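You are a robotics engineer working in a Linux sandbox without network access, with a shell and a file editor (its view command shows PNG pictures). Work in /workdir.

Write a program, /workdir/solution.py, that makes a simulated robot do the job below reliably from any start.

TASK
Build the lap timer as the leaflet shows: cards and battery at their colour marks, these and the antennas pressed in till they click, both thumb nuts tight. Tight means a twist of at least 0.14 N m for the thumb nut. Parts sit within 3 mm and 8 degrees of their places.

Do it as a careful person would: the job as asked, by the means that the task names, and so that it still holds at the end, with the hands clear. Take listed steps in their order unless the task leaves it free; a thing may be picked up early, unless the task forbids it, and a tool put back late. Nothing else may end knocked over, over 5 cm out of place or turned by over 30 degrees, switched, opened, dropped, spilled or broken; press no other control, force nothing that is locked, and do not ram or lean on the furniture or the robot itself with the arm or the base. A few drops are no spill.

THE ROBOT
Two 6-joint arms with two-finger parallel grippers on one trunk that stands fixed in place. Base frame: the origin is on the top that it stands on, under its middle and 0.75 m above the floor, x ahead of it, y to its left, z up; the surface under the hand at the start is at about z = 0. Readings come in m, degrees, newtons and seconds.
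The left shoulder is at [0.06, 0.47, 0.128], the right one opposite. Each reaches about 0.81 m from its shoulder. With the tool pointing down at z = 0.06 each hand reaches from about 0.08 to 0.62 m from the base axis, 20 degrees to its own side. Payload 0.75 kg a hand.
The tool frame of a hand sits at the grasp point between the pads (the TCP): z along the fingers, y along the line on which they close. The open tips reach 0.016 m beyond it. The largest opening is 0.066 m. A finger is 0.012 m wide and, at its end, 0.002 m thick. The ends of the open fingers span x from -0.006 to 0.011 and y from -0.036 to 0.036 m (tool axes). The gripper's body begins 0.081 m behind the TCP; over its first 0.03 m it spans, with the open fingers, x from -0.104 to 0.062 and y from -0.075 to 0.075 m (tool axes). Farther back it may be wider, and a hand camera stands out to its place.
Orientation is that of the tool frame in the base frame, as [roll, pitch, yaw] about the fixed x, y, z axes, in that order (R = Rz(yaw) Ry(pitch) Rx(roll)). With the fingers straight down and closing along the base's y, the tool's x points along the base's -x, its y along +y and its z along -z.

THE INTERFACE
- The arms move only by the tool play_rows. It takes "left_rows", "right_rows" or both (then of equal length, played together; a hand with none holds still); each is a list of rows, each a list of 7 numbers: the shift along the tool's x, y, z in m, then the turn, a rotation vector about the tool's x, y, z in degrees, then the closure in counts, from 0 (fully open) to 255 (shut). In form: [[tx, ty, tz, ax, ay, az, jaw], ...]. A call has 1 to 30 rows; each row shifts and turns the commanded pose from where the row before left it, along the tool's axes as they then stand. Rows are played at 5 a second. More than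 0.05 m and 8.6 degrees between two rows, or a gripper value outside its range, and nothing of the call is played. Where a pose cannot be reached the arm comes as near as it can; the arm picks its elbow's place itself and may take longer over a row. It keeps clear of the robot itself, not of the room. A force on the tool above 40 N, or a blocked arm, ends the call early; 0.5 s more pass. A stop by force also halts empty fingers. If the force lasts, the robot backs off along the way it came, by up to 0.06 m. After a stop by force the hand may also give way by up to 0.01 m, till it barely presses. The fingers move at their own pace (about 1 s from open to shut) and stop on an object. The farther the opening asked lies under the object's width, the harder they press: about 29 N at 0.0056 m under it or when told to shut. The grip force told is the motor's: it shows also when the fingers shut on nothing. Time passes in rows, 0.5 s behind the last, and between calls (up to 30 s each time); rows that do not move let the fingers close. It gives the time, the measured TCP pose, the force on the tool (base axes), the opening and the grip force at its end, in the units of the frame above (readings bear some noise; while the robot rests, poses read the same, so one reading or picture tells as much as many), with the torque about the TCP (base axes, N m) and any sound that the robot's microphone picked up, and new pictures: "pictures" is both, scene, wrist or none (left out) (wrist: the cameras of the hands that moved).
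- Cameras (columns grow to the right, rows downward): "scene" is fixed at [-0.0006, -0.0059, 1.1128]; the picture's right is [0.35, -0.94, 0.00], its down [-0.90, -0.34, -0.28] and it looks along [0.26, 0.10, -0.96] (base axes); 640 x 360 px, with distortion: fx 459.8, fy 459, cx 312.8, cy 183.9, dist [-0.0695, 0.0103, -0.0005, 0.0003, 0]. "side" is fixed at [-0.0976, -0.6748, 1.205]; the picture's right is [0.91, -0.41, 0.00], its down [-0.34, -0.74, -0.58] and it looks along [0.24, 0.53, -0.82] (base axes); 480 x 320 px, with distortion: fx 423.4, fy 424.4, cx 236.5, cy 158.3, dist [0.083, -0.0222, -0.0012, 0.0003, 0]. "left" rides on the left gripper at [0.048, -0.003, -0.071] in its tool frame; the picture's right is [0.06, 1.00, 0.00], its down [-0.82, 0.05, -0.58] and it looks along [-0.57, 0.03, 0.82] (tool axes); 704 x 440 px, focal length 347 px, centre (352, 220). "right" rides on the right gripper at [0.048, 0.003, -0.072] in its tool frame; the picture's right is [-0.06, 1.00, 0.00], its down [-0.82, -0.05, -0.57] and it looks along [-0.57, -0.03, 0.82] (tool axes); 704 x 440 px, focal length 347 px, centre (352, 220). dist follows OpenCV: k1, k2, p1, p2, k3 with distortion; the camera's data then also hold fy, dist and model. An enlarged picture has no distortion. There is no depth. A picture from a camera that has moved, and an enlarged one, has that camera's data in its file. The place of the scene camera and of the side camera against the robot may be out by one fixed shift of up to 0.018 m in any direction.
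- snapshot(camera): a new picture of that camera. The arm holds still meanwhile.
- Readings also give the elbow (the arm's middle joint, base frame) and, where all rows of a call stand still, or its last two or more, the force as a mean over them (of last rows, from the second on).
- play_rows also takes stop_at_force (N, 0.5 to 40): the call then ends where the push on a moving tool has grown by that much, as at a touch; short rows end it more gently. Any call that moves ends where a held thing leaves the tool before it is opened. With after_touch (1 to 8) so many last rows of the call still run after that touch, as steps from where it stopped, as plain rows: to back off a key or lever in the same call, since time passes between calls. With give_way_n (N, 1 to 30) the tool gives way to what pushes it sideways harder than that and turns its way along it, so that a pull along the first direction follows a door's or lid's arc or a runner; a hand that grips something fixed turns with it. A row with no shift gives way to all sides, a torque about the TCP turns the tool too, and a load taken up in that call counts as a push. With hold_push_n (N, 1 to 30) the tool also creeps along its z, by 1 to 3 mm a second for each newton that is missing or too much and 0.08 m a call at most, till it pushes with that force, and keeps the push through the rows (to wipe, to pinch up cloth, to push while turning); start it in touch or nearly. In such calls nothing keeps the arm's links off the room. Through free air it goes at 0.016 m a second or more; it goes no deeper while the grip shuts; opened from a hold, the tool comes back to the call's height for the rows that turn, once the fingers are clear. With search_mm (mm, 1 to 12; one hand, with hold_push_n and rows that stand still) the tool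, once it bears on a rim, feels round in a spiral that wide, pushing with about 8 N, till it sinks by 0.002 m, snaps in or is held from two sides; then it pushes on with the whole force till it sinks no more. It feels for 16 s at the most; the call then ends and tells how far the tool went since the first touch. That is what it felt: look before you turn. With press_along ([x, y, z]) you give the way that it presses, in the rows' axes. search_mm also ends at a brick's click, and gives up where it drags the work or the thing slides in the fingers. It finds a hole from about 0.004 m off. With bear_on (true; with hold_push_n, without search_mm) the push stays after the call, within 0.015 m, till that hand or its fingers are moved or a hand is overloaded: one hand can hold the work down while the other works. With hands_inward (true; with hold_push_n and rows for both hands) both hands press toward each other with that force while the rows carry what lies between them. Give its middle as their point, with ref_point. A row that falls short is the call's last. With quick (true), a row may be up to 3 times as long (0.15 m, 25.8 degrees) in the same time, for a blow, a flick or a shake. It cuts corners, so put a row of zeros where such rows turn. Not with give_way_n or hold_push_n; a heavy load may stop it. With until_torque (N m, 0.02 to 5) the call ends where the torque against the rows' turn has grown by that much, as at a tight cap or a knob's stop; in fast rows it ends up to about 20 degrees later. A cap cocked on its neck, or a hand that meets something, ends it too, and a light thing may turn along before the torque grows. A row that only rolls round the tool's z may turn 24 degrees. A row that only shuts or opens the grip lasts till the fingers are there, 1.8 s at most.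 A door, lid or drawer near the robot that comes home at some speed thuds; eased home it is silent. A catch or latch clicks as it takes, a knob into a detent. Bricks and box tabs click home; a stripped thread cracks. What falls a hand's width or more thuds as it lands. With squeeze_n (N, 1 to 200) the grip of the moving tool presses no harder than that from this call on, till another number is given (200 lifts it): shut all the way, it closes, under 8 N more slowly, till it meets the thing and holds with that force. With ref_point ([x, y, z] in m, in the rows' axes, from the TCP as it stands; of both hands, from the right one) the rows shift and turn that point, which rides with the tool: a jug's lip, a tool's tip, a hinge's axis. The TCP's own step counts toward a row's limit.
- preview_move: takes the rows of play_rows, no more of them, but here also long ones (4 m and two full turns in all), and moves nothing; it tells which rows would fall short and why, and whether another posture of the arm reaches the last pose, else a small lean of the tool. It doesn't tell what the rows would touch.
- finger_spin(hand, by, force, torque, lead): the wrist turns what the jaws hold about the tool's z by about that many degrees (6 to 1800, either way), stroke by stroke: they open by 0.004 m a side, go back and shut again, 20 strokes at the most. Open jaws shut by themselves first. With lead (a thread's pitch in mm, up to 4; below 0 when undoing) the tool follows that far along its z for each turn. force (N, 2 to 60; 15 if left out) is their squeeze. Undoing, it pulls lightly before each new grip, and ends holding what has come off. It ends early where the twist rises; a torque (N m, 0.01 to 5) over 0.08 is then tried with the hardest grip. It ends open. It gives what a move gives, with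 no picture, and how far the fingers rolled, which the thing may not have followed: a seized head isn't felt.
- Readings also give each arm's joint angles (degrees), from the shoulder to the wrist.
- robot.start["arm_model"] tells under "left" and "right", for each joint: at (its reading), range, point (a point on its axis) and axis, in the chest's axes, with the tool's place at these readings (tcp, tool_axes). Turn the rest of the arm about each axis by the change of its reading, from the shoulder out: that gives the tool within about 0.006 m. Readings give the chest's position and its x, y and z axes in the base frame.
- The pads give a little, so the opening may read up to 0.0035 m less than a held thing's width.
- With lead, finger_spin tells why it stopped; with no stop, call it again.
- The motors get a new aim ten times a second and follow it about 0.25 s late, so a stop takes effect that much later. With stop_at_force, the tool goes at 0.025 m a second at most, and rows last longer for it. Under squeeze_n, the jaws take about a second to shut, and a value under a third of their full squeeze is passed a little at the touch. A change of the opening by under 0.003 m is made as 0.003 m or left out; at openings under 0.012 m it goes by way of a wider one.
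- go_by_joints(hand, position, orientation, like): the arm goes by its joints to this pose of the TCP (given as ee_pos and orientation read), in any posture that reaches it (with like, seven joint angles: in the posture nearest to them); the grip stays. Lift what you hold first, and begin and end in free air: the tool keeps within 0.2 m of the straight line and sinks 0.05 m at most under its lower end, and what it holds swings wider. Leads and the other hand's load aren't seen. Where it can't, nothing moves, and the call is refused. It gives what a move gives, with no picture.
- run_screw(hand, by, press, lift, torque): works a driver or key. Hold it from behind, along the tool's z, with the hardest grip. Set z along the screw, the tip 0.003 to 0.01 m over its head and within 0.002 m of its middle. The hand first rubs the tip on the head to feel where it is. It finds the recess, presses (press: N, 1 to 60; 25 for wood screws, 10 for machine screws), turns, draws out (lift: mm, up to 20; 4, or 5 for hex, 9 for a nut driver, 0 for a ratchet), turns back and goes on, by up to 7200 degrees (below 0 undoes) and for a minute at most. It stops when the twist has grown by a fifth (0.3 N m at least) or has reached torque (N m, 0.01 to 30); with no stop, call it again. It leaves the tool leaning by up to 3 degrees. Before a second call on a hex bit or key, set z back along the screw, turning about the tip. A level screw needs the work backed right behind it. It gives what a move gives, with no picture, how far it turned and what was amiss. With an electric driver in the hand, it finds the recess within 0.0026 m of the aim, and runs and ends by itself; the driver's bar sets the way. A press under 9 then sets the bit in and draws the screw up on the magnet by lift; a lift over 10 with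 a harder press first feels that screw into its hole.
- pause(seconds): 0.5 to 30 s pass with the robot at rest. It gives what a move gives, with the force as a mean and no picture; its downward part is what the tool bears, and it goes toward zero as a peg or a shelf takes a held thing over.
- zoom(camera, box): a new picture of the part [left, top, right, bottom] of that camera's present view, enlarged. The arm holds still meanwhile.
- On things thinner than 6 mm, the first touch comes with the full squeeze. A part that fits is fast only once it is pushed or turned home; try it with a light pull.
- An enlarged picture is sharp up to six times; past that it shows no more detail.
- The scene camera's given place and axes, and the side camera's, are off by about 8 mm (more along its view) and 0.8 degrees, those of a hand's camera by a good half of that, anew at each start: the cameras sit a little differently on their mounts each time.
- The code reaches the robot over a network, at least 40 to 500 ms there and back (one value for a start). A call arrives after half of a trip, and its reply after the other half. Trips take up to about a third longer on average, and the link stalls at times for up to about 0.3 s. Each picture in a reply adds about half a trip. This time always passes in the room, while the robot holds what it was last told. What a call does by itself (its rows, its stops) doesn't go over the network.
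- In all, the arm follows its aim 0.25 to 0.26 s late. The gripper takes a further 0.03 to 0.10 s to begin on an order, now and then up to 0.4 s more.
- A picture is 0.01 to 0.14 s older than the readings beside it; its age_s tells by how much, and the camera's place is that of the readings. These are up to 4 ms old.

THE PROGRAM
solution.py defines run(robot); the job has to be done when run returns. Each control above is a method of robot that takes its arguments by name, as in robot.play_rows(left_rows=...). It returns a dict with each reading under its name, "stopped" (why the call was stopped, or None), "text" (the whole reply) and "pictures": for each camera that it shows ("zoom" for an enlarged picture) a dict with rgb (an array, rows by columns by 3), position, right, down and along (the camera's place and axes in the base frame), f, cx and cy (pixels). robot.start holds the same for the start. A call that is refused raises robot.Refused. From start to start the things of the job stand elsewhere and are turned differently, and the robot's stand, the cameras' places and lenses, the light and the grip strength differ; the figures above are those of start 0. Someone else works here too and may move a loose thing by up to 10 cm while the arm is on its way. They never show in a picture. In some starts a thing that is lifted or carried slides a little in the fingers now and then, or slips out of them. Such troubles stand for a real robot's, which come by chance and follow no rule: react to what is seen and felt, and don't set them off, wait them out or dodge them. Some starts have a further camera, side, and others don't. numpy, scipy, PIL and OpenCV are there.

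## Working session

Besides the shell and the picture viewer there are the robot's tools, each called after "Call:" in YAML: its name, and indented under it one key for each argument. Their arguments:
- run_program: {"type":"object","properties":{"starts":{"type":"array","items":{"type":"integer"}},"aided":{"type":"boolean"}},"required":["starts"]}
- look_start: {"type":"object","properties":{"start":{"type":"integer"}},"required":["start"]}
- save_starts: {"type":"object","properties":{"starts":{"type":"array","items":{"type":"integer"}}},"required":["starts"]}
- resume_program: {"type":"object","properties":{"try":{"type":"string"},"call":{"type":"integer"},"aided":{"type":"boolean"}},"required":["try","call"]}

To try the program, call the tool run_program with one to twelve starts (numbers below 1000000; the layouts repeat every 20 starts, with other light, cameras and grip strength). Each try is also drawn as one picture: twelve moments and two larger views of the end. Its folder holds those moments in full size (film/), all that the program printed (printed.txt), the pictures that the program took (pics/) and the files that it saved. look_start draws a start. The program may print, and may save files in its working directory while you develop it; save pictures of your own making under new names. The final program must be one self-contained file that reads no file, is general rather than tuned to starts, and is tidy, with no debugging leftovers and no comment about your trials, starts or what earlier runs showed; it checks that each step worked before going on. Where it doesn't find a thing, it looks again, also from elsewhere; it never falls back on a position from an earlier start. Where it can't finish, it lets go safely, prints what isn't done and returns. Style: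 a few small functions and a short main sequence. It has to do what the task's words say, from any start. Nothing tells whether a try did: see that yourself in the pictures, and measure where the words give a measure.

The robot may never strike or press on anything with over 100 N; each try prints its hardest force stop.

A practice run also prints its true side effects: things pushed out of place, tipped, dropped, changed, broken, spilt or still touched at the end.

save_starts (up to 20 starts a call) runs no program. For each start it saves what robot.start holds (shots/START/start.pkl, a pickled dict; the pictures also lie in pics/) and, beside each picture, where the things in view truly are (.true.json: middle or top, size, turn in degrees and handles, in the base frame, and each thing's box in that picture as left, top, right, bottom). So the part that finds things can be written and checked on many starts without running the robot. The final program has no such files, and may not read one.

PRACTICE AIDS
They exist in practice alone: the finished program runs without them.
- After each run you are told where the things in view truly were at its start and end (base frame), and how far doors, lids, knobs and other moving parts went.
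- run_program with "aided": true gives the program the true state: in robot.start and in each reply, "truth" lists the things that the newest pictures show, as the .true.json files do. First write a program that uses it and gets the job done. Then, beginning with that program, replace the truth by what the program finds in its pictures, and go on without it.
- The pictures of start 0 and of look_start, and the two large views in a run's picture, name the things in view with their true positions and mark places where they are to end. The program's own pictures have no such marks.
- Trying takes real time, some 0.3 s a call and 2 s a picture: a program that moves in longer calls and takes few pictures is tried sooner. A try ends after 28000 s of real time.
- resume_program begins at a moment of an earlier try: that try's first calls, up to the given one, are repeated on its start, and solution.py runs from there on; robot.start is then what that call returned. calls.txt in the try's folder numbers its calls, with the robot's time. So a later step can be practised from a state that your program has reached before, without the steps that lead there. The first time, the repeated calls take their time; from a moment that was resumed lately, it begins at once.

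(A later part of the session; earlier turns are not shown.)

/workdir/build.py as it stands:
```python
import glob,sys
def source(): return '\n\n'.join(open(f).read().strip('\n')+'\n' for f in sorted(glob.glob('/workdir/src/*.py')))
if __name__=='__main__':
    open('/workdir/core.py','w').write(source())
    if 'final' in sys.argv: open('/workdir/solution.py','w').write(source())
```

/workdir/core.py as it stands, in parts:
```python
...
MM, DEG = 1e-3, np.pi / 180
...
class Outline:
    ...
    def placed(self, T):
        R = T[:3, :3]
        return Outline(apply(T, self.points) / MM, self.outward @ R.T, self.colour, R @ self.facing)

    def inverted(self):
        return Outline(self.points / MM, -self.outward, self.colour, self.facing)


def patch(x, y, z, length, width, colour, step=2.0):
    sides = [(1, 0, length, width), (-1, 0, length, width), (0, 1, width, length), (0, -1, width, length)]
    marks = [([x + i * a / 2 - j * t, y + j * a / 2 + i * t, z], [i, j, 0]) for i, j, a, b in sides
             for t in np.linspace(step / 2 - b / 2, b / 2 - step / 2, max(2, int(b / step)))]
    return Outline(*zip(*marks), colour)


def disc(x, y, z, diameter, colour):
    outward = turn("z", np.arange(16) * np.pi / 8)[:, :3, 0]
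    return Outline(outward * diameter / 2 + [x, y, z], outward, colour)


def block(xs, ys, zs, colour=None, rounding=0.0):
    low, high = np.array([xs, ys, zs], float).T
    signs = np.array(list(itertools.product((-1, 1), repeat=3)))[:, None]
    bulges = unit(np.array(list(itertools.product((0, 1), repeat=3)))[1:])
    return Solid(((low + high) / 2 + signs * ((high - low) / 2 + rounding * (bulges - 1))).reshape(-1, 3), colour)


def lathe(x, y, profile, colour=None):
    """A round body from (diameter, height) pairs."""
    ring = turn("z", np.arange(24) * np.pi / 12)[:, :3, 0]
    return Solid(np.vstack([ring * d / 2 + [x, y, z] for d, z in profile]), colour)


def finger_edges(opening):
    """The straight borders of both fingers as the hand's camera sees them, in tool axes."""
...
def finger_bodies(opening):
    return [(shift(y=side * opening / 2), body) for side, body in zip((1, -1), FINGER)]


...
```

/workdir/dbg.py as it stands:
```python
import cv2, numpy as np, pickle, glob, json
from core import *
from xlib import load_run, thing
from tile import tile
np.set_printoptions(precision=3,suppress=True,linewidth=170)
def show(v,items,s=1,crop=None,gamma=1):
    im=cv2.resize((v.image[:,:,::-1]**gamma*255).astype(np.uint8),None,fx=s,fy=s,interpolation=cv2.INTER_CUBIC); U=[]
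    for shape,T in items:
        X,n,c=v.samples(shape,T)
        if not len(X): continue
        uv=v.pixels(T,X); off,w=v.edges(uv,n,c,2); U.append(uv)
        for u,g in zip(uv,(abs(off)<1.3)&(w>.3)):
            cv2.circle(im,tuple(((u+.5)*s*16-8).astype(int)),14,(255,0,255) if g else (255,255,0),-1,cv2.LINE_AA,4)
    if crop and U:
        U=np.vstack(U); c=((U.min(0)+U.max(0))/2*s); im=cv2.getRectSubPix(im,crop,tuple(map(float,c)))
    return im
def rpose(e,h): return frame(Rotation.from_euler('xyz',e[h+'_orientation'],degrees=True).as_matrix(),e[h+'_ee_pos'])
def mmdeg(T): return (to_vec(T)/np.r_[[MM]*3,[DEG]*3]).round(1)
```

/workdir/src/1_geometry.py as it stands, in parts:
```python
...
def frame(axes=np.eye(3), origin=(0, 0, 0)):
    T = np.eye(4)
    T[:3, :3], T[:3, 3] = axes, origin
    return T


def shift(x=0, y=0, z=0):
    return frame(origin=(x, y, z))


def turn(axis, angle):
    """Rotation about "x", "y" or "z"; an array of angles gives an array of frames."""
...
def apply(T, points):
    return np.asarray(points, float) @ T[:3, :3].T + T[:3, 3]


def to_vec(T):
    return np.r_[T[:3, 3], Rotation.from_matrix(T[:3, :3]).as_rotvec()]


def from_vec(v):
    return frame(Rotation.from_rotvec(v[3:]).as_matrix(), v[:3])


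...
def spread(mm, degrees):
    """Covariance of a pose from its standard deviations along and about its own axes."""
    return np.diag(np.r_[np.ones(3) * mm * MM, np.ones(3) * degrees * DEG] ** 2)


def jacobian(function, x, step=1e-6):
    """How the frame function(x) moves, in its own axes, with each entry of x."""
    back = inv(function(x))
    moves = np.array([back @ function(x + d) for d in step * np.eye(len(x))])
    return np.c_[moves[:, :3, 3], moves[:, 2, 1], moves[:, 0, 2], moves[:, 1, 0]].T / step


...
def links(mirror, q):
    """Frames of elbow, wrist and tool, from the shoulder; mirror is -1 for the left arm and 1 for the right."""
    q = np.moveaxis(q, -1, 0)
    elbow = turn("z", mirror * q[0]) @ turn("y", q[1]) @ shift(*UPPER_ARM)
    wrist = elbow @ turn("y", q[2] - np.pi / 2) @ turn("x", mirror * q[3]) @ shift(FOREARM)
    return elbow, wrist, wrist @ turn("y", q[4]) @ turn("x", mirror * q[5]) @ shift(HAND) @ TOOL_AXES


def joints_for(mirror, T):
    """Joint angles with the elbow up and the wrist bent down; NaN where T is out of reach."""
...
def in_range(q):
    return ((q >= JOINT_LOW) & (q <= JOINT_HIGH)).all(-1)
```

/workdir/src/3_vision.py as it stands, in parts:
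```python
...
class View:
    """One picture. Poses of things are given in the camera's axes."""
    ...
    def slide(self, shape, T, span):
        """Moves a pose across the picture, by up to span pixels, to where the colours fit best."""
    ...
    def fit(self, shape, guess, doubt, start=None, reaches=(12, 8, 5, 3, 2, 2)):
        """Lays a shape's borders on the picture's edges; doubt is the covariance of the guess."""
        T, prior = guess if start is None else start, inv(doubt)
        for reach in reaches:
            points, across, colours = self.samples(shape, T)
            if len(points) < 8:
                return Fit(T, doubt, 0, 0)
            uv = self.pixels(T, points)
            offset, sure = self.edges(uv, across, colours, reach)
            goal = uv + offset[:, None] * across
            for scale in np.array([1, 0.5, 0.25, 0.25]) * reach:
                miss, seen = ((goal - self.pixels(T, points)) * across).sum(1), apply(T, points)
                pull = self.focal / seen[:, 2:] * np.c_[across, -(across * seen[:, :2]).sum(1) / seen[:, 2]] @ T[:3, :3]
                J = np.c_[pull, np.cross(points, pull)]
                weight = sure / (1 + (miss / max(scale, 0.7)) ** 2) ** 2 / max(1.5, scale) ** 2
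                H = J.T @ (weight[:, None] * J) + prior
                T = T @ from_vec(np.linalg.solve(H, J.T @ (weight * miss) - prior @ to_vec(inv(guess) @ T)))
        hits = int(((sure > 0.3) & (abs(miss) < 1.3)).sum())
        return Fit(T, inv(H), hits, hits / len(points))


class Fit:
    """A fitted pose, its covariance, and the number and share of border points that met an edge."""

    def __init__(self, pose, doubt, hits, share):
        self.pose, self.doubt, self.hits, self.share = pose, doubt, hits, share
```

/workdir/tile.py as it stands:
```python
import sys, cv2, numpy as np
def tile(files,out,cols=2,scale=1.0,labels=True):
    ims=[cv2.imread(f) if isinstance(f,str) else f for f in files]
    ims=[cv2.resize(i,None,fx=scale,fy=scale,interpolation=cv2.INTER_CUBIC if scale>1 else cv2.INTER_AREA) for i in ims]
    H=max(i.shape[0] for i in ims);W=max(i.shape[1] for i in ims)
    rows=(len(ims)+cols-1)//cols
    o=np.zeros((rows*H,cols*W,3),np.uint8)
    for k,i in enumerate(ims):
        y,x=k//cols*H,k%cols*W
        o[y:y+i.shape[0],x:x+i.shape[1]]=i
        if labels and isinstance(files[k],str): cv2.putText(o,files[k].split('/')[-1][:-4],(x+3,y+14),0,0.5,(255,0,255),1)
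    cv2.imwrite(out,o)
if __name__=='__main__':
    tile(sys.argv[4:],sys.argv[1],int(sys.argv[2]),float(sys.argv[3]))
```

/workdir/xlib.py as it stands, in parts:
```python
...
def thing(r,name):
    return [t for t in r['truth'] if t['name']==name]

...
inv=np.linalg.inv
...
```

View /workdir/v/b.png

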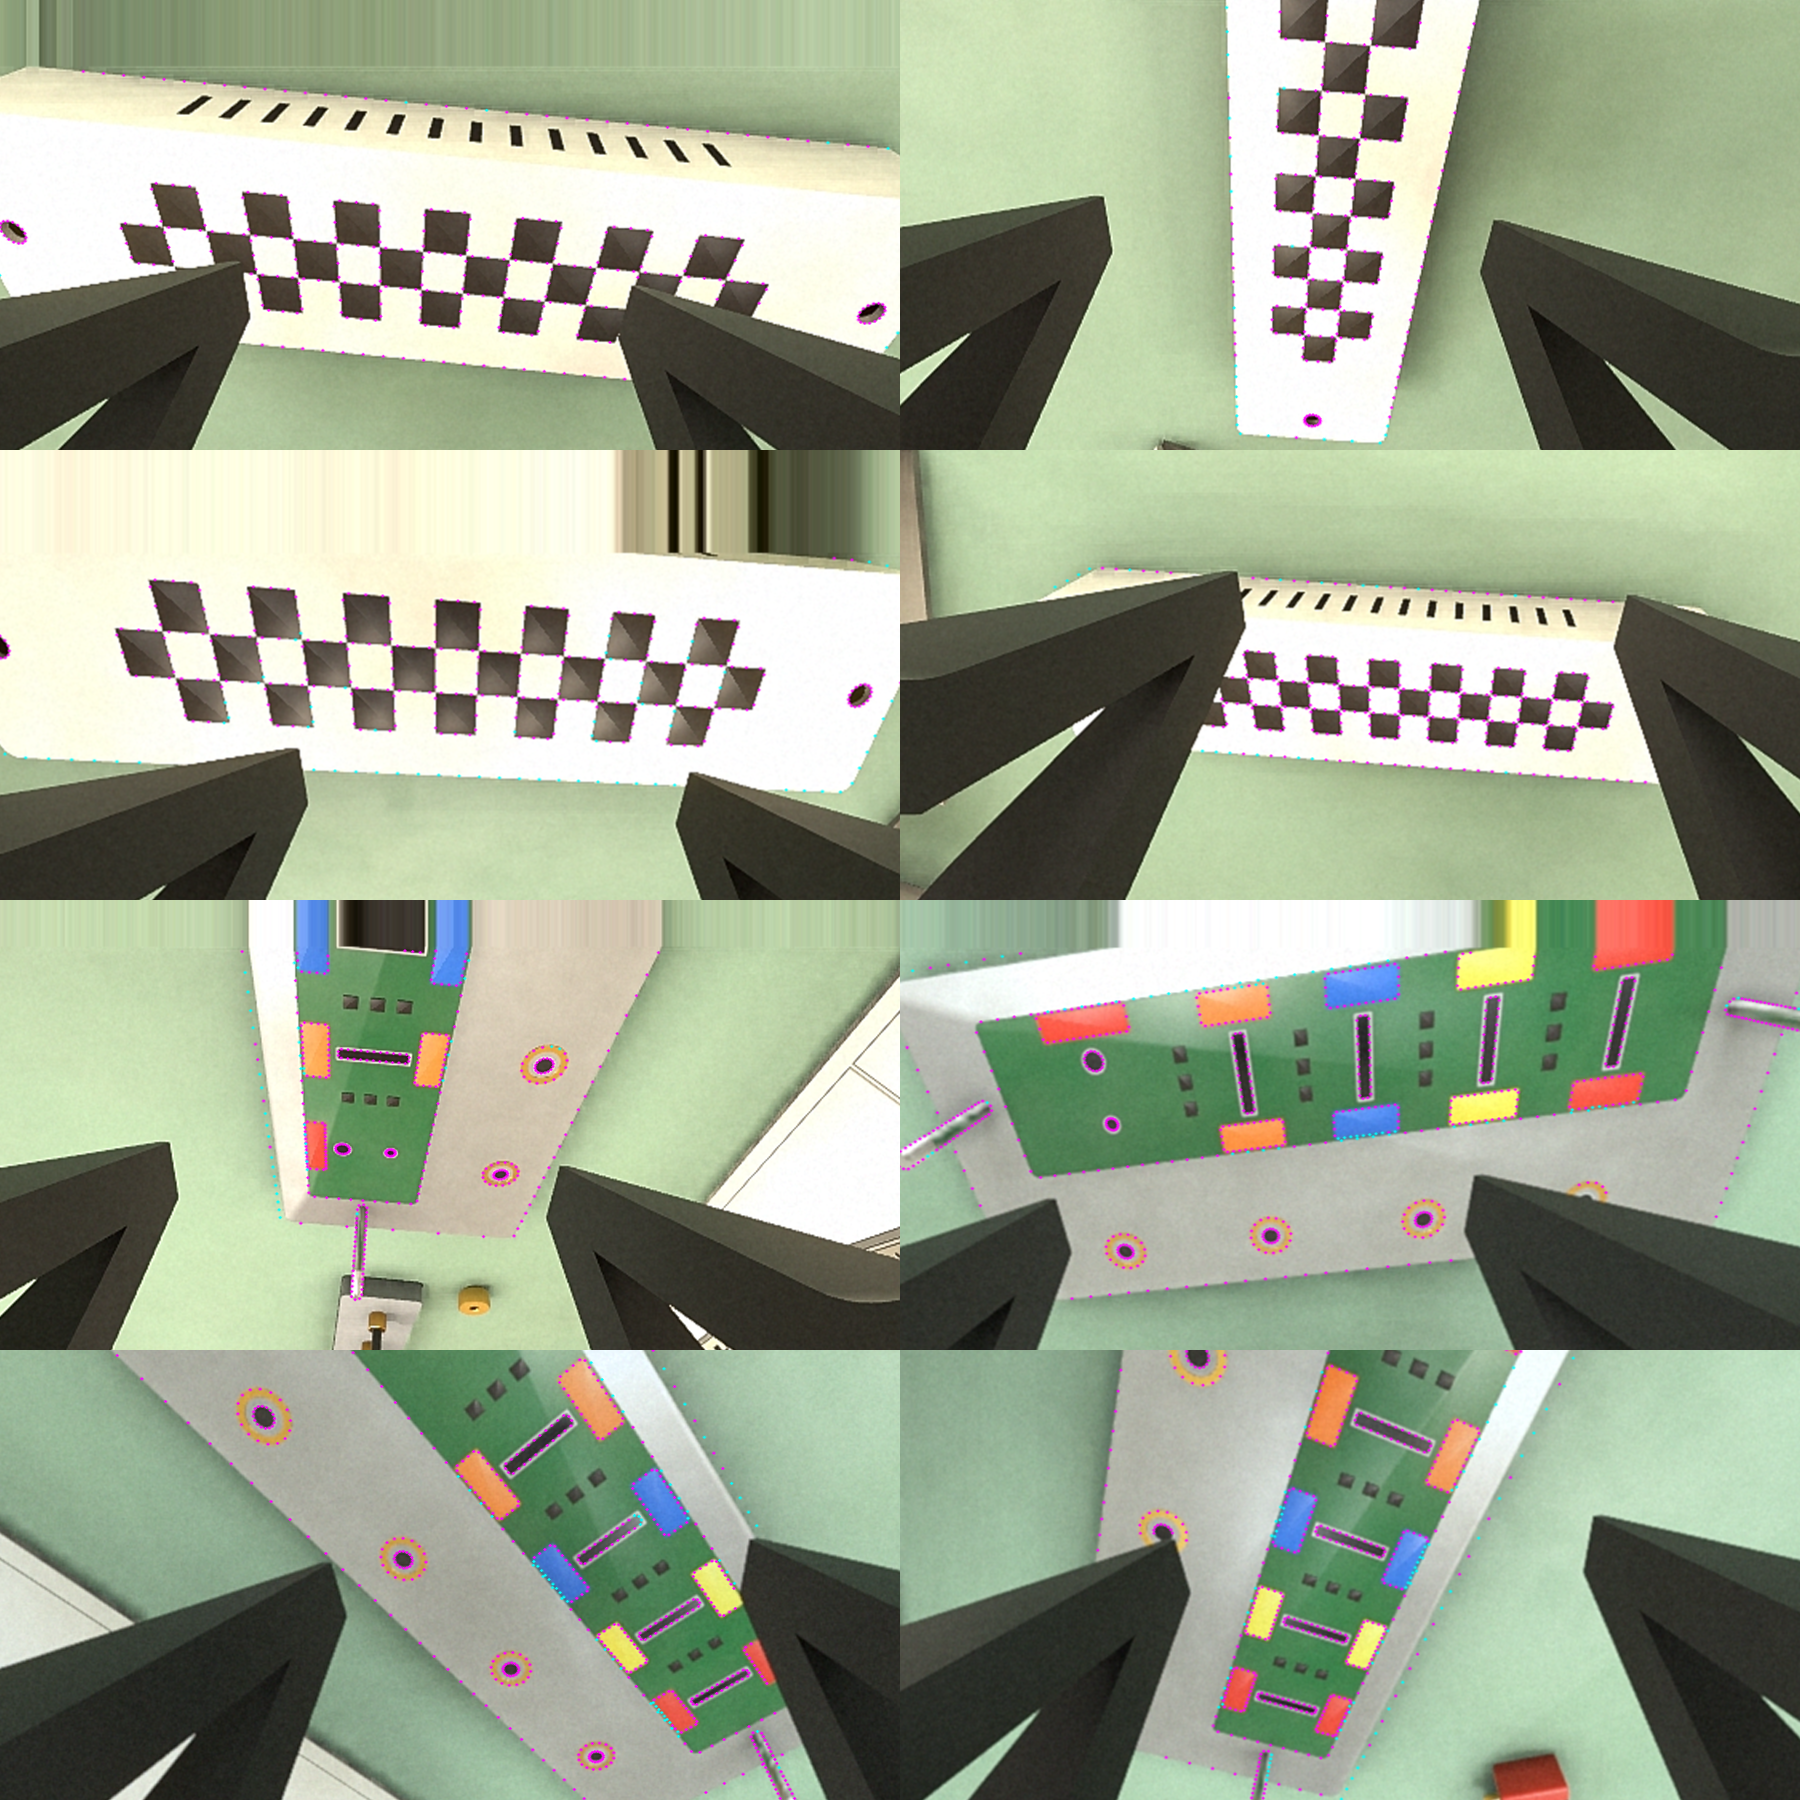

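```bash
cd /workdir
cat > src/4_parts.py <<'E'
# ---------------------------------------------------------------- the parts (origin: middle of the face they sit on)

CARD_SLOTS = {"red": -80, "yellow": -44, "blue": -8, "orange": 28}
SOCKETS, STUDS = (-81, -27, 27, 81), (-112, 112)
PLATE_TOP, BOARD_TOP, COVER_HEIGHT, STUD_TOP = 16.0, 17.3, 39.0, 62.5

BASE = [block((-128, 128), (-56, 56), (0, PLATE_TOP - 0.5)), patch(0, -18, 17.1, 208, 48, "green", 4),
        patch(72, -38, 17.5, 26, 7.6, "red"),
        *(patch(x, y, 17.5, 20, 8.4, colour) for colour, x in CARD_SLOTS.items() for y in (-36.8, 0.8)),
        *(disc(x, 38, 16.3, size, colour) for x in SOCKETS for size, colour in ((14.4, "brass"), (5.8, "dark"))),
        *(lathe(x, -18, [(4.3, PLATE_TOP), (4.3, STUD_TOP)]) for x in STUDS)]

BATTERY = [block((-11, 11), (-12.4, 22), (0.1, 29.9), "dark", 1.7), block((-11, 11), (-22, -12.4), (0, 30), "red", 1.7),
           *(lathe(0, y, [(size, 0), (size, -6), (size - 1.5, -7)], "brass") for y, size in ((-9.5, 4.1), (9.5, 2.6)))]

COVER = [block((-122, 122), (-29, 29), (0, COVER_HEIGHT), "any", 0.5),
         *(patch(11 * i, 11 * j, 39.1, 11, 11, "dark", 3.5) for i in range(-7, 8) for j in (-1, 0, 1) if (i + j) % 2),
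         *(disc(x, 0, 39.1, 6.1, "any") for x in STUDS)]

NUT = [lathe(0, 0, [(18.8, 0), (20, 0.6), (20, 12.4), (18.8, 13)], "brass"), disc(0, 0, 13.1, 6.2, "any")]

ANTENNA = [lathe(0, 0, [(16, 49.3), (18, 50.3), (18, 63.3), (13, 66)], "purple"),
           lathe(0, 0, [(5.8, 10.7), (5.8, 49.3)], "dark"), lathe(0, 0, [(11.5, 0), (11.5, 10.7)], "brass")]


def card_shape(colour):
    shields = [patch(-side * 11, 0, 4.55, 14, 22, colour).inverted().placed(turn("y", side * np.pi / 2))
               for side in (1, -1)]
    return [block((-4.05, 4.05), (-16.9, 16.9), (0, 30), colour, 0.9), block((-4.5, 4.5), (-11, 11), (4, 18)), *shields]
E
cat > src/5_robot.py <<'E'
# ---------------------------------------------------------------- calibration

class Calibration:
    """Kalman filter for what the readings leave out: the errors of arms and cameras, and the base's place."""

    ARM = np.r_[[2 * DEG] * 6, [2 * MM] * 3, [0.25 * DEG] * 3, [0.5 * MM] * 3, [8 * MM] * 3, [DEG] * 3]
    SLICES = {"left": slice(0, 21), "right": slice(21, 42), "scene": slice(42, 48), "base": slice(48, 51)}

    def __init__(self):
        self.state = np.zeros(51)
        self.doubt = np.diag(np.r_[self.ARM, self.ARM, [12 * MM] * 3, [0.7 * DEG] * 3, np.zeros(3)] ** 2)

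    def of(self, name):
        return self.state[self.SLICES[name]]

    def base(self):
        return shift(*self.of("base")[:2]) @ turn("z", self.of("base")[2])

    def predict(self, function):
        """A pose that depends on the state, its Jacobian and its covariance."""
        kept = self.state

        def at(state):
            self.state = state
            return function()

        J = jacobian(at, kept)
        return at(kept), J, J @ self.doubt @ J.T

    def learn(self, view, shape, function, noise):
        """Fits a shape whose pose before the camera the function predicts, and takes the lesson from a good fit."""
        guess, J, doubt = self.predict(function)
        doubt = 1.001 * doubt + noise
        fit = view.best_fit(shape, guess, doubt)
        if fit.share > 0.6 and fit.hits > 40:
            gain = self.doubt @ J.T @ inv(doubt)
            self.state = self.state + gain @ to_vec(inv(guess) @ fit.pose)
            self.doubt = self.doubt - gain @ (doubt - fit.doubt) @ gain.T
        return fit


# ---------------------------------------------------------------- arms

OPEN = 0.066


class Arm:
    """One arm. Poses are true ones; q holds the joints as read, aim the joints as commanded."""

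    def __init__(self, cell, name):
        self.cell, self.name, self.mirror = cell, name, -1 if name == "left" else 1
        self.shoulder = shift(0.06, -self.mirror * 0.47, 0.128)
        self.read(cell.robot.start)
        self.mount = inv(self.told_pose(self.q)) @ View(cell.robot.start["pictures"][name]).told_pose
        self.aim, self.jaw, self.load = self.q, 0, None
        self.lag = np.array([[-0.35, -0.95, -0.5, -0.15, -0.25, -0.25], [0.35, 0.35, 0.35, 0.15, 0.25, 0.25]]) * DEG

    def read(self, reply):
        axes = Rotation.from_euler("xyz", reply[self.name + "_orientation"], degrees=True).as_matrix()
        q = joints_for(self.mirror, inv(self.shoulder) @ frame(axes, reply[self.name + "_ee_pos"]))
        rounded = np.delete(reply[self.name + "_joint angles"], 2) * DEG
        self.q = q if abs(q - rounded).max() < DEG else rounded
        self.opening = reply[self.name + "_gripper_width"]

    def told_pose(self, q):
        return self.shoulder @ links(self.mirror, q)[2]

    def pose(self, q=None):
        error = self.cell.calibration.of(self.name)
        tool = links(self.mirror, (self.q if q is None else q) + error[:6])[2]
        return self.shoulder @ from_vec(error[6:12]) @ tool @ shift(*error[12:15])

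    def solve(self, T):
        error = self.cell.calibration.of(self.name)
        return joints_for(self.mirror, inv(self.shoulder @ from_vec(error[6:12])) @ T @ shift(*-error[12:15])) - error[:6]

    def eye(self):
        """The camera's pose in the tool's axes."""
        return self.mount @ from_vec(self.cell.calibration.of(self.name)[15:])

    def play(self, rows, **options):
        return self.cell.call("play_rows", **{self.name + "_rows": np.array(rows).tolist()}, **options)

    def with_lag(self, goal):
        """The aim at which the joints, dragged by friction, come to rest at the goal."""
        way = goal - self.q
        return np.where(abs(way) < 0.04 * DEG, self.aim, goal + np.where(way > 0, self.lag[1], self.lag[0]))

    def note_lag(self, before):
        for side, sign in enumerate((-1, 1)):
            moved = sign * (self.q - before) > 0.3 * DEG
            self.lag[side, moved] += 0.5 * (self.aim - self.q - self.lag[side])[moved]

    def swing(self, goal):
        """Goes to these joint angles through free air."""
        before, self.aim = self.q, self.with_lag(goal)
        T = self.told_pose(self.aim)
        self.cell.call("go_by_joints", hand=self.name, position=T[:3, 3].tolist(),
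                       orientation=Rotation.from_matrix(T[:3, :3]).as_euler("xyz", degrees=True).tolist(),
                       like=np.insert(self.aim / DEG, 2, 0).tolist())
        self.note_lag(before)

    def glide(self, T, step=15 * MM, **options):
        """Moves the tool straight to a pose."""
        before, aim = self.q, self.with_lag(self.solve(T))
        move = to_vec(inv(self.told_pose(self.aim)) @ self.told_pose(aim))
        count = int(min(30, max(norm(move[:3]) / step, norm(move[3:]) / (6 * DEG)) + 1))
        rows = [[*Rotation.from_rotvec(-move[3:] * k / count).apply(move[:3] / count), *move[3:] / count / DEG, self.jaw]
                for k in range(count)]
        reply, self.aim = self.play(rows, **options), aim
        self.note_lag(before)
        return reply

    def grip(self, opening, **options):
        self.jaw = int(np.clip(255 * (1 - opening / OPEN), 0, 255))
        return self.play([[0] * 6 + [self.jaw]], **options)
E
python3 - <<'E'
s=open('/workdir/src/3_vision.py').read()
s=s.replace('''        return Fit(T, inv(H), hits, hits / len(points))
''','''        return Fit(T, inv(H), hits, hits / len(points))

    def best_fit(self, shape, guess, doubt):
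        """A fit that searches as widely as the guess is doubtful."""
        span = 3 * np.sqrt(np.trace(doubt[:3, :3])) * self.focal / norm(guess[:3, 3])
        fits = [self.fit(shape, guess, doubt, reaches=(8, 5, 3, 2, 2))]
        if span > 12:
            fits += [self.fit(shape, guess, doubt, self.slide(shape, shift(z=depth * MM) @ guess, min(span, 90)),
                              (20, 12, 8, 5, 3, 2, 2)) for depth in (-12, 0, 12)]
        return max(fits, key=lambda fit: fit.hits)
''')
open('/workdir/src/3_vision.py','w').write(s)
E
python3 build.py
cat > xcell.py <<'E'
"""experiment cell"""
from dbg import *
import os,time
class XCell:
    def __init__(s,robot):
        s.robot=robot; s.calibration=Calibration(); s.n=0; s.f=open('log.pk','wb'); s.txt=open('log.txt','w',buffering=1); s.last=robot.start; s.truth={}
        s.arms=[Arm(s,'left'),Arm(s,'right')]; s.left,s.right=s.arms; s.note('start',{},robot.start); s.k=0
        b=thing(robot.start,'timer base')[0]; c=s.calibration
        c.state[48:]=[*b['centre'][:2],b['yaw']*DEG]; c.doubt[48:,48:]=np.diag([MM,MM,.5*DEG])**2
        for a in s.arms: c.learn(View(robot.start['pictures'][a.name]),finger_edges(a.opening),lambda:inv(a.eye()),spread(.1,.05))
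    def say(s,*a): print(*a,file=s.txt)
    def note(s,name,kw,r):
        d={k:v for k,v in r.items() if k!='pictures'}; d['pictures']={c:{k:v for k,v in p.items() if k!='rgb'} for c,p in r.get('pictures',{}).items()}
        d.update(call=name,kw=kw,n=s.n,state=s.calibration.state.copy()); pickle.dump(d,s.f); s.f.flush(); s.n+=1
    def call(s,name,**kw):
        r=getattr(s.robot,name)(**kw); s.note(name,kw,r)
        if 'left_ee_pos' in r:
            s.last=r
            for a in s.arms: a.read(r)
        ex=[l for l in r['text'].split('\n') if not l.startswith(('time','left','right','chest')) and 'age_s' not in l]
        if r['stopped'] or ex: s.say('   ',s.n-1,name,r['stopped'],ex)
        return r
    def brief(s,a,tag,T=None):
        P=a.pose(); s.say(s.n-1,f"t{s.last['time']:.1f}",tag,'pos',(P[:3,3]/MM).round(1),*([] if T is None else ['err',((P[:3,3]-T[:3,3])/MM).round(1),(Rotation.from_matrix(P[:3,:3]@T[:3,:3].T).as_rotvec()/DEG).round(1)]),'F',s.last[a.name+'_contact_force'],'w',a.opening,s.last[a.name+'_grip_force'])
    def view(s,a,others=()):
        v=View(s.call('snapshot',camera=a.name)['pictures'][a.name]); v.cam=a.pose()@a.eye()
        v.blockers=[(inv(a.eye())@T,b) for T,b in finger_bodies(a.opening)]+[(inv(v.cam)@T,p) for T,sh in others for p in sh if isinstance(p,Solid)]
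        return v
    def save(s,v,items,tag):
        cv2.imwrite(f'd{s.k:03d}_{tag}.jpg',show(v,items,1.5)); s.k+=1
    def base(s,a,v=None,tag='base'):
        v=v or s.view(a); c=s.calibration; fn=lambda:inv(a.pose()@a.eye())@c.base(); g=fn()
        f=c.learn(v,BASE,fn,spread(.3,.1)); s.say('  base',f.hits,round(f.share,2),mmdeg(inv(g)@f.pose)); s.save(v,[(BASE,f.pose)],tag); v.cam=a.pose()@a.eye(); return v
    def see(s,a,v,shape,T,doubt,tag):
        g=inv(v.cam)@T; f=v.best_fit(shape,g,doubt); s.say('  see',tag,f.hits,round(f.share,2),mmdeg(inv(g)@f.pose),'sd',(np.sqrt(np.diag(f.doubt))/np.r_[[MM]*3,[DEG]*3]).round(2)); s.save(v,[(shape,f.pose)],tag)
        return v.cam@f.pose
    def settle(s,a,T,tol=1*MM,n=5,tag='settle',**kw):
        for i in range(n):
            a.glide(T,**kw); s.brief(a,tag,T); e=(a.pose()-T)[:3,3]
            if norm(e*[1,1,.5])<tol: break
    def calibrate(s,a,B=None):
        B=s.calibration.base(); c=apply(B,[0,-.01,.017]); d=c-a.shoulder[:3,3]; hd=np.arctan2(d[1],d[0])
        for roll,tilt,side,dist in((0,35,0,.17),(70,20,15,.1),(-70,25,-15,.1),(140,30,0,.08),(0,10,0,.1)):
            T=shift(*c)@turn('z',hd)@turn('x',side*DEG)@turn('y',-tilt*DEG)@turn('z',roll*DEG)@DOWN@shift(z=-dist)
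            q=a.solve(T)
            if not in_range(q): s.say('skip',roll,q/DEG); continue
            a.swing(q); s.brief(a,'cal',T); s.base(a)
DOWN=turn('y',np.pi)
def readlog(d):
    d=glob.glob(f'/workdir/runs/{d}*')[0]; f=open(d+'/log.pk','rb'); L=[]
    while True:
        try: L.append(pickle.load(f))
        except EOFError: return L
E
cat > solution.py <<'E'
import sys; sys.path.insert(0,'/workdir')
from xcell import *
def run(robot):
    c=XCell(robot); a=c.left; b=c.right
    b.swing(b.solve(shift(.2,-.3,.2)@DOWN))
    c.calibrate(a)
    P={'yellow':(.238,.379),'orange':(.251,.344),'red':(.265,.308),'blue':(.279,.273)}
    Ts={k:shift(*p,.014)@turn('z',-69*DEG) for k,p in P.items()}
    for col,off,mode in(('blue',(0,0),'search'),('orange',(0,0),'push'),('yellow',(3,0),'search')):
        sh=card_shape(col); G=shift(z=.028)@turn('z',90*DEG)@DOWN@shift(-.003)
        T=Ts[col]; a.grip(.03)
        a.swing(a.solve(shift(z=.08)@T@G)); a.glide(shift(z=.04)@T@G)
        T=c.see(a,c.view(a),sh,T,spread(2,1),col)
        c.settle(a,shift(z=.022)@T@G,n=2)
        T=c.see(a,c.view(a),sh,T,spread(1,.7),col)
        c.settle(a,T@G,n=3)
        T=c.see(a,c.view(a),sh,T,spread(1,.7),col)
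        a.grip(0); c.brief(a,'shut',T@G)
        H=inv(a.pose())@T
        H=inv(a.pose())@c.see(a,c.view(a),sh,a.pose()@H,spread(2,3),col+'_shut'); c.say('H',mmdeg(G@H))
        a.glide(shift(z=.05)@a.pose()); c.brief(a,'lifted')
        H=inv(a.pose())@c.see(a,c.view(a),sh,a.pose()@H,spread(2,3),col+'_held'); c.say('H',mmdeg(G@H))
        seat=lambda:c.calibration.base()@shift(CARD_SLOTS[col]*MM+off[0]*MM,-18*MM+off[1]*MM,BOARD_TOP*MM)
        a.swing(a.solve(shift(z=.08)@seat()@inv(H))); a.glide(shift(z=.025)@seat()@inv(H))
        v=c.view(a,[(a.pose()@H,sh)]); c.base(a,v)
        c.settle(a,shift(z=.012)@seat()@inv(H))
        v=c.view(a,[(a.pose()@H,sh)]); c.base(a,v); v.blockers=v.blockers[:2]
        H=inv(a.pose())@c.see(a,v,sh,a.pose()@H,spread(1,2),col+'_held'); c.say('H',mmdeg(G@H))
        c.settle(a,shift(z=.010)@seat()@inv(H),n=3)
        if mode=='search': a.play([[0]*6+[255]]*5,hold_push_n=20,search_mm=5,pictures='wrist')
        else: a.play([[0]*6+[255]]*15,hold_push_n=15,pictures='wrist')
        c.brief(a,'pushed',seat()@inv(H))
        c.call('pause',seconds=1); c.brief(a,'pause',seat()@inv(H))
        c.see(a,c.view(a),sh,a.pose()@H,spread(2,3),col+'_in')
        a.grip(.03); c.brief(a,'open',seat()@inv(H))
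        a.play([[0,0,-.015,0,0,0,a.jaw]]*3); c.brief(a,'up45',seat()@inv(H))
        a.aim=a.q; a.swing(a.solve(shift(z=.06)@seat()@inv(H)))
        v=c.view(a); c.base(a,v); c.see(a,v,sh,seat(),spread(3,3),col+'_seated')
        a.glide(shift(z=.09)@seat()@inv(H))
E
```

```text
(no output)
```

Call:
run_program:
  starts: [0]
  aided: true

```text
start 0: the program ran to its end; ended at 124 s after 96 calls; force stops 0; side effects: none; picture: runs/009_start0/film.png
truly, at the start (base frame, m): timer base middle [0.346, 0.02, 0.031], turned -90.0 degrees; timer cover middle [0.461, 0.395, 0.02], turned 115.0 degrees; receiver card middle [0.265, 0.308, 0.025], turned -159.0 degrees; receiver card middle [0.238, 0.379, 0.025], turned -159.0 degrees; receiver card middle [0.279, 0.273, 0.026], turned -159.0 degrees; receiver card middle [0.251, 0.344, 0.025], turned -159.0 degrees; timer battery middle [0.203, 0.129, 0.011], turned -56.0 degrees; thumb nut middle [0.401, -0.19, 0.007], turned 154.0 degrees; thumb nut middle [0.124, -0.289, 0.007], turned 78.0 degrees; antenna middle [0.342, -0.206, 0.043], turned 177.0 degrees; antenna middle [0.34, -0.253, 0.043], turned 177.0 degrees; antenna middle [0.337, -0.301, 0.043], turned 177.0 degrees; antenna middle [0.334, -0.349, 0.043], turned 177.0 degrees; antenna holder middle [0.338, -0.277, 0.007], turned -93.0 degrees; card holder middle [0.269, 0.306, 0.007], turned -69.0 degrees; leaflet middle [0.577, 0.006, 0.133], turned -86.0 degrees
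truly, at the end (base frame, m): timer base middle [0.346, 0.02, 0.031], turned -90.0 degrees; timer cover middle [0.461, 0.395, 0.02], turned 115.0 degrees; receiver card middle [0.26, 0.312, 0.025], turned -159.0 degrees; receiver card middle [0.327, 0.064, 0.035], turned 177.0 degrees; receiver card middle [0.328, 0.028, 0.03], turned 180.0 degrees; receiver card middle [0.328, -0.008, 0.03], turned -180.0 degrees; timer battery middle [0.203, 0.129, 0.011], turned -56.0 degrees; thumb nut middle [0.401, -0.19, 0.007], turned 154.0 degrees; thumb nut middle [0.124, -0.289, 0.007], turned 78.0 degrees; antenna middle [0.342, -0.206, 0.043], turned 177.0 degrees; antenna middle [0.34, -0.253, 0.043], turned 177.0 degrees; antenna middle [0.337, -0.301, 0.043], turned 177.0 degrees; antenna middle [0.334, -0.349, 0.043], turned 177.0 degrees; antenna holder middle [0.338, -0.277, 0.007], turned -93.0 degrees; leaflet middle [0.577, 0.006, 0.133], turned -86.0 degrees; card holder middle [0.264, 0.31, 0.007], turned -68.0 degrees
```

```bash
cd /workdir && cat runs/009*/log.txt | cut -c1-330
```

```text
2 t4.0 cal pos [284.  104.6 151.3] err [-1.   1.5 -5. ] [0.7 0.6 0.1] F [4.2, -6.2, 0.1] w 0.0661 0.0
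    3 snapshot None ['taken']
  base 342 0.87 [-1.7  1.4 -2.2  1.2  1.5 -0.7]
4 t6.4 cal pos [295.2  40.4  97.9] err [-2.2  3.9 -9.8] [ 1.3  0.8 -0.3] F [-2.2, 8.9, -0.4] w 0.0661 0.0
    5 snapshot None ['taken']
  base 350 0.87 [ 0.8  0.5  1.7  0.5 -0.1 -0. ]
6 t9.9 cal pos [333.9  70.1  98.4] err [ 0.   1.8 -6.2] [0.8 0.3 0.1] F [4.0, -5.9, 0.3] w 0.0661 0.1
    7 snapshot None ['taken']
  base 280 0.84 [-0.2 -0.2 -0.5 -0.1  0.1  0.1]
8 t13.8 cal pos [314.6  54.9  83.7] err [-0.5  0.8 -2.5] [ 0.3 -0.  -0.3] F [4.3, -3.7, -2.3] w 0.0661 0.1
    9 snapshot None ['taken']
  base 324 0.85 [ 0.  -0.3 -0.1 -0.1  0.  -0. ]
10 t16.6 cal pos [324.6  35.  109.4] err [-2.3  0.2 -6.1] [0.6 0.6 0.1] F [-5.5, 8.5, -1.9] w 0.0661 0.1
    11 snapshot None ['taken']
  base 320 0.89 [ 0.8  0.2  0.3  0.  -0.1 -0. ]
    15 snapshot None ['taken']
  see blue 83 0.9 [0.4 0.2 1.4 0.  0.  0. ] sd [0.36 0.69 1.2  0.97 0.71 0.43]
16 t22.4 settle pos [283.9 273.1  65.7] err [ 1.7 -0.6  0.3] [ 0.2  0.3 -0. ] F [1.6, -0.7, 3.1] w 0.03 0.1
17 t23.2 settle pos [282.8 273.1  65.1] err [ 0.6 -0.7 -0.3] [-0.  -0.3  0.1] F [5.8, -2.6, 0.5] w 0.03 0.2
    18 snapshot None ['taken']
  see blue 88 0.85 [ 0.1 -0.3  0.3  0.1  0.   0.2] sd [0.27 0.48 0.71 0.68 0.55 0.33]
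19 t24.4 settle pos [281.9 272.3  44.2] err [-0.  -1.2  0.5] [-0.2  0.2  0. ] F [0.9, -0.9, 2.8] w 0.03 0.0
20 t25.3 settle pos [282.1 273.9  42.7] err [ 0.3  0.3 -0.9] [ 0.1 -0.2  0. ] F [5.1, -3.2, -1.5] w 0.03 0.1
    21 snapshot None ['taken']
  see blue 98 0.82 [ 0.  -0.5  0.2  0.1  0.1  0.3] sd [0.23 0.43 0.5  0.68 0.48 0.26]
22 t26.7 shut pos [282.1 274.   43. ] err [ 0.6  0.7 -0.8] [-0.2 -0.1 -0.2] F [3.8, -2.7, -0.8] w 0.0078 29.1
    23 snapshot None ['taken']
  see blue_shut 103 0.86 [-0.2 -0.1  0.2  0.2 -0.4 -0.2] sd [0.32 0.81 0.6  2.21 0.65 0.28]
H [ 0.1 -0.9  1.1  0.2 -0.2 -0. ]
24 t28.4 lifted pos [282.8 273.   93. ] F [-0.9, -0.6, -3.7] w 0.0078 28.9
    25 snapshot None ['taken']
  see blue_held 104 0.87 [ 0.1  1.6 -0.6  3.4 -0.4 -0.1] sd [0.31 0.29 0.57 1.29 0.65 0.35]
H [ 0.3  0.6  0.4  3.6 -0.5 -0.1]
    28 snapshot None ['taken']
  base 229 0.88 [-0.1 -0.2  0.3  0.   0.1 -0. ]
29 t33.4 settle pos [331.2  28.9  53.6] err [-1.1  1.3 -3.1] [0.2 0.1 0.1] F [2.2, -5.1, 3.0] w 0.0078 28.6
30 t34.2 settle pos [332.5  27.5  57.6] err [ 0.2 -0.   1. ] [ 0.1 -0.1  0.1] F [-6.3, 8.7, -1.3] w 0.0078 28.9
    31 snapshot None ['taken']
  base 209 0.87 [-0.3 -0.1  0.2  0.   0.1  0.1]
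  see blue_held 109 0.91 [-0.1 -0.3  0.4  0.   0.2 -0.2] sd [0.27 0.54 0.53 1.55 0.54 0.35]
H [ 0.2  0.3  0.9  3.6 -0.3 -0.3]
32 t35.3 settle pos [332.7  27.5  52.8] err [-0.  -0.1 -1.4] [-0.  -0.1 -0.1] F [2.0, -5.0, 4.4] w 0.0076 28.7
    33 play_rows stopped in row 5 (left hand): it sank and bears again, or is held from two sides; the commanded pose is now the measured one ['the left tool went since the first touch: [0.0001, 0.0002, -0.0047]', 'heard: snap', 'stopped in row 5 (left hand): it sank and bears again, or is held from two sides; the commanded pose
33 t46.7 pushed pos [332.7  27.5  46.7] err [ 0.1 -0.1  2.5] [-0.6  0.  -0.2] F [-3.0, 3.8, -2.4] w 0.0078 29.3
34 t48.3 pause pos [332.7  27.5  46.7] err [ 0.1 -0.1  2.5] [-0.6  0.  -0.2] F [-2.9, 3.5, -2.9] w 0.0078 29.2
    35 snapshot None ['taken']
  see blue_in 102 0.85 [ 0.1 -0.2  0.5  0.1 -0.1 -0.1] sd [0.36 0.83 0.62 2.39 0.73 0.36]
36 t49.6 open pos [332.2  27.3  46.8] err [-0.4 -0.3  2.6] [-0.6  0.1 -0.3] F [-1.6, 1.1, 0.6] w 0.0297 0.1
37 t50.8 up45 pos [332.7  26.8  80.1] err [ 0.  -0.8 35.9] [ 0.6  0.9 -0.7] F [-0.5, 0.6, -4.1] w 0.0297 0.0
    39 snapshot None ['taken']
  base 280 0.81 [ 0.3  0.3  0.   0.   0.  -0. ]
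  see blue_seated 58 0.71 [ 0.2  0.8  2.9 -0.4 -0.3  0. ] sd [0.79 1.21 1.83 2.77 1.57 0.6 ]
    44 snapshot None ['taken']
  see orange 79 0.89 [-1.4  0.3  0.6  0.3 -0.1 -0.4] sd [0.35 0.44 1.12 0.91 0.71 0.49]
45 t59.0 settle pos [254.7 346.1  66.2] err [ 1.3 -0.3  1.6] [-0.  -0.1  0.3] F [1.5, 0.4, 2.5] w 0.0297 0.1
46 t59.8 settle pos [254.9 345.8  64.8] err [ 1.5 -0.6  0.1] [-0.  -0.1  0.2] F [1.8, -0.7, 2.8] w 0.0297 0.1
    47 snapshot None ['taken']
  see orange 75 0.73 [ 0.1  0.1 -0.2  0.3  0.1 -0.3] sd [0.24 0.27 0.63 0.64 0.48 0.37]
48 t61.0 settle pos [253.4 347.4  43. ] err [-0.1  1.1  0.6] [-0.1  0.1  0.2] F [1.9, 0.7, 3.4] w 0.0297 0.0
49 t61.8 settle pos [254.4 346.7  42.2] err [ 0.9  0.5 -0.3] [-0.1 -0.2 -0.1] F [-1.6, 2.5, -0.5] w 0.0297 0.1
50 t62.6 settle pos [253.8 346.4  42.3] err [ 0.4  0.2 -0.2] [-0.  -0.2 -0.2] F [-1.2, 2.7, 0.1] w 0.0297 0.0
    51 snapshot None ['taken']
  see orange 78 0.65 [ 0.1  0.5 -0.3  0.2  0.1 -0. ] sd [0.22 0.26 0.44 0.66 0.45 0.36]
52 t64.1 shut pos [253.1 346.9  42.5] err [-0.7  0.7  0.3] [-0.1  0.2 -0.2] F [-1.3, 1.8, 0.4] w 0.0078 29.3
    53 snapshot None ['taken']
  see orange_shut 76 0.63 [-0.6 -0.1  1.1  2.8 -0.2 -0. ] sd [0.28 0.19 0.65 1.38 0.6  0.33]
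H [ 0.2  0.5  0.8  2.9 -0.2  0.1]
54 t65.7 lifted pos [251.9 347.1  94.7] F [-0.7, 0.6, -4.7] w 0.0078 29.2
    55 snapshot None ['taken']
  see orange_held 75 0.62 [-0.3 -0.1  1.   1.9  0.7  0. ] sd [0.31 0.17 0.61 1.17 0.66 0.33]
H [-0.1  0.4  1.8  4.9  0.5  0.1]
    58 snapshot None ['taken']
  base 254 0.86 [ 0.  -0.2 -0.   0.   0.  -0. ]
59 t71.2 settle pos [333.6  -8.5  54.3] err [ 0.5 -0.2 -1. ] [0.3 0.3 0.2] F [4.9, -8.3, 0.7] w 0.0078 29.0
    60 snapshot None ['taken']
  base 223 0.8 [-0.2  0.   0.  -0.   0.  -0. ]
  see orange_held 66 0.55 [ 0.3 -0.3  0.4 -0.1 -0.5 -0.4] sd [0.29 0.56 0.59 1.61 0.61 0.36]
H [ 0.1  0.   2.1  4.8 -0.  -0.3]
61 t72.3 settle pos [333.3  -8.1  51.4] err [-0.1  0.2 -1.5] [-0.3 -0.1 -0.2] F [7.7, -12.7, 1.5] w 0.0078 28.9
    62 play_rows None ['heard: snap']
62 t75.9 pushed pos [333.4  -8.1  46.4] err [-0.   0.2  3.5] [-1.3 -0.9 -0.1] F [-0.2, 0.6, 17.0] w 0.0078 29.1
63 t77.5 pause pos [333.4  -8.2  46.3] err [-0.   0.1  3.5] [-1.3 -1.  -0.1] F [0.2, 1.3, 16.6] w 0.0078 29.0
    64 snapshot None ['taken']
  see orange_in 66 0.55 [-0.5 -0.3  0.4 -0.1  1.2  0.2] sd [0.39 0.84 0.73 2.44 0.82 0.38]
65 t78.8 open pos [333.7  -8.9  34.3] err [ 0.3 -0.6 -8.5] [-1.1 -0.8 -0. ] F [0.6, -1.6, 2.7] w 0.0297 0.1
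66 t80.0 up45 pos [332.4  -7.5  65. ] err [-1.   0.8 22.1] [ 0.3  0.1 -0.5] F [-2.9, 5.2, -2.1] w 0.0297 0.0
    68 snapshot None ['taken']
  base 279 0.78 [-0.1  0.  -0.4  0.  -0.  -0. ]
  see orange_seated 57 0.71 [ 0.1  0.3  3.7 -0.6  0.2 -0. ] sd [0.74 1.23 1.89 2.74 1.49 0.6 ]
    73 snapshot None ['taken']
  see yellow 62 0.91 [-2.9 -0.9 -0.2  0.2 -0.7 -0.6] sd [0.27 0.27 1.   0.83 0.56 0.4 ]
74 t88.4 settle pos [239.2 381.6  63.9] err [ 0.5 -1.1  0.2] [ 0.1 -0.   0.2] F [0.6, -2.0, 1.7] w 0.0297 0.1
75 t89.2 settle pos [238.9 382.1  63.9] err [ 0.2 -0.6  0.1] [-0.3 -0.3  0. ] F [4.0, -3.2, -0.5] w 0.0297 0.1
    76 snapshot None ['taken']
  see yellow 65 0.63 [ 0.1 -0.2 -0.2  0.2  0.  -0.1] sd [0.25 0.27 0.65 0.65 0.49 0.4 ]
77 t90.4 settle pos [238.3 382.8  41.9] err [-0.3  0.3  0.3] [-0.1 -0.2  0.2] F [1.7, 0.6, 3.0] w 0.0297 0.1
    78 snapshot None ['taken']
  see yellow 65 0.54 [ 0.4  0.6  0.1  0.  -0.1 -0.1] sd [0.21 0.21 0.44 0.67 0.42 0.31]
79 t91.9 shut pos [237.4 382.5  40. ] err [-1.9  0.1 -1.7] [0.2 0.2 0.4] F [1.3, 0.2, 2.3] w 0.0076 29.4
    80 snapshot None ['taken']
  see yellow_shut 103 0.86 [-0.7 -0.5  1.1  3.5  0.1  0.5] sd [0.26 0.18 0.56 1.28 0.54 0.31]
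H [ 0.2  1.3  2.7  3.6 -0.1  0.1]
81 t93.5 lifted pos [239.3 381.4  94.2] F [-0.3, 1.0, -4.0] w 0.0076 29.1
    82 snapshot None ['taken']
  see yellow_held 105 0.88 [-0.1 -0.   0.6  1.4  0.3  0.1] sd [0.28 0.17 0.55 1.13 0.58 0.32]
H [0.1 1.3 3.3 5.1 0.1 0.2]
    85 snapshot None ['taken']
  base 159 0.75 [ 0.1  0.2  0.  -0.   0.  -0. ]
86 t98.7 settle pos [331.8  61.1  52.5] err [-0.5  0.4 -1.2] [0.2 0.3 0.2] F [1.0, -1.1, 3.5] w 0.0076 29.2
    87 snapshot None ['taken']
  base 139 0.74 [-0.2 -0.1  0.3 -0.   0.   0. ]
  see yellow_held 85 0.71 [-0.1 -0.2  0.3 -0.1  0.2  0. ] sd [0.35 0.58 0.53 1.58 0.72 0.34]
H [-0.1  1.1  3.6  5.   0.4  0.2]
88 t99.7 settle pos [332.2  60.7  51.1] err [-0.2  0.1 -0.3] [0.4 0.  0.1] F [4.3, -5.3, 5.2] w 0.0076 29.0
    89 play_rows None ['the left tool went since the first touch: [0.0009, 0.0013, -0.001]']
89 t117.0 pushed pos [333.   61.9  50.4] err [0.6 1.2 9. ] [-0.6  0.1 -1.5] F [-12.6, 10.2, 14.5] w 0.0076 29.1
90 t118.6 pause pos [333.1  61.9  50.4] err [0.7 1.2 9. ] [-0.6  0.1 -1.5] F [-12.0, 10.2, 13.4] w 0.0076 29.3
    91 snapshot None ['taken']
  see yellow_in 94 0.78 [-0.1  0.1  0.2  0.   0.1 -0. ] sd [0.25 0.51 0.51 1.63 0.51 0.29]
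92 t120.1 open pos [346.3  70.6  39. ] err [13.8 10.  -2.4] [ 0.3 -0.2 -0.2] F [-3.7, 3.9, 1.3] w 0.0297 0.1
93 t121.3 up45 pos [346.3  70.4  70.1] err [13.8  9.7 28.7] [ 1.6  0.9 -0.7] F [-0.3, 0.3, -3.4] w 0.0297 0.1
    95 snapshot None ['taken']
  base 221 0.72 [-0.3  0.2 -0.3  0.   0.  -0. ]
  see yellow_seated 35 0.54 [-2.9  1.   0.9 -0.6 -1.5 -2. ] sd [0.37 1.47 2.71 2.76 0.81 0.72]
```

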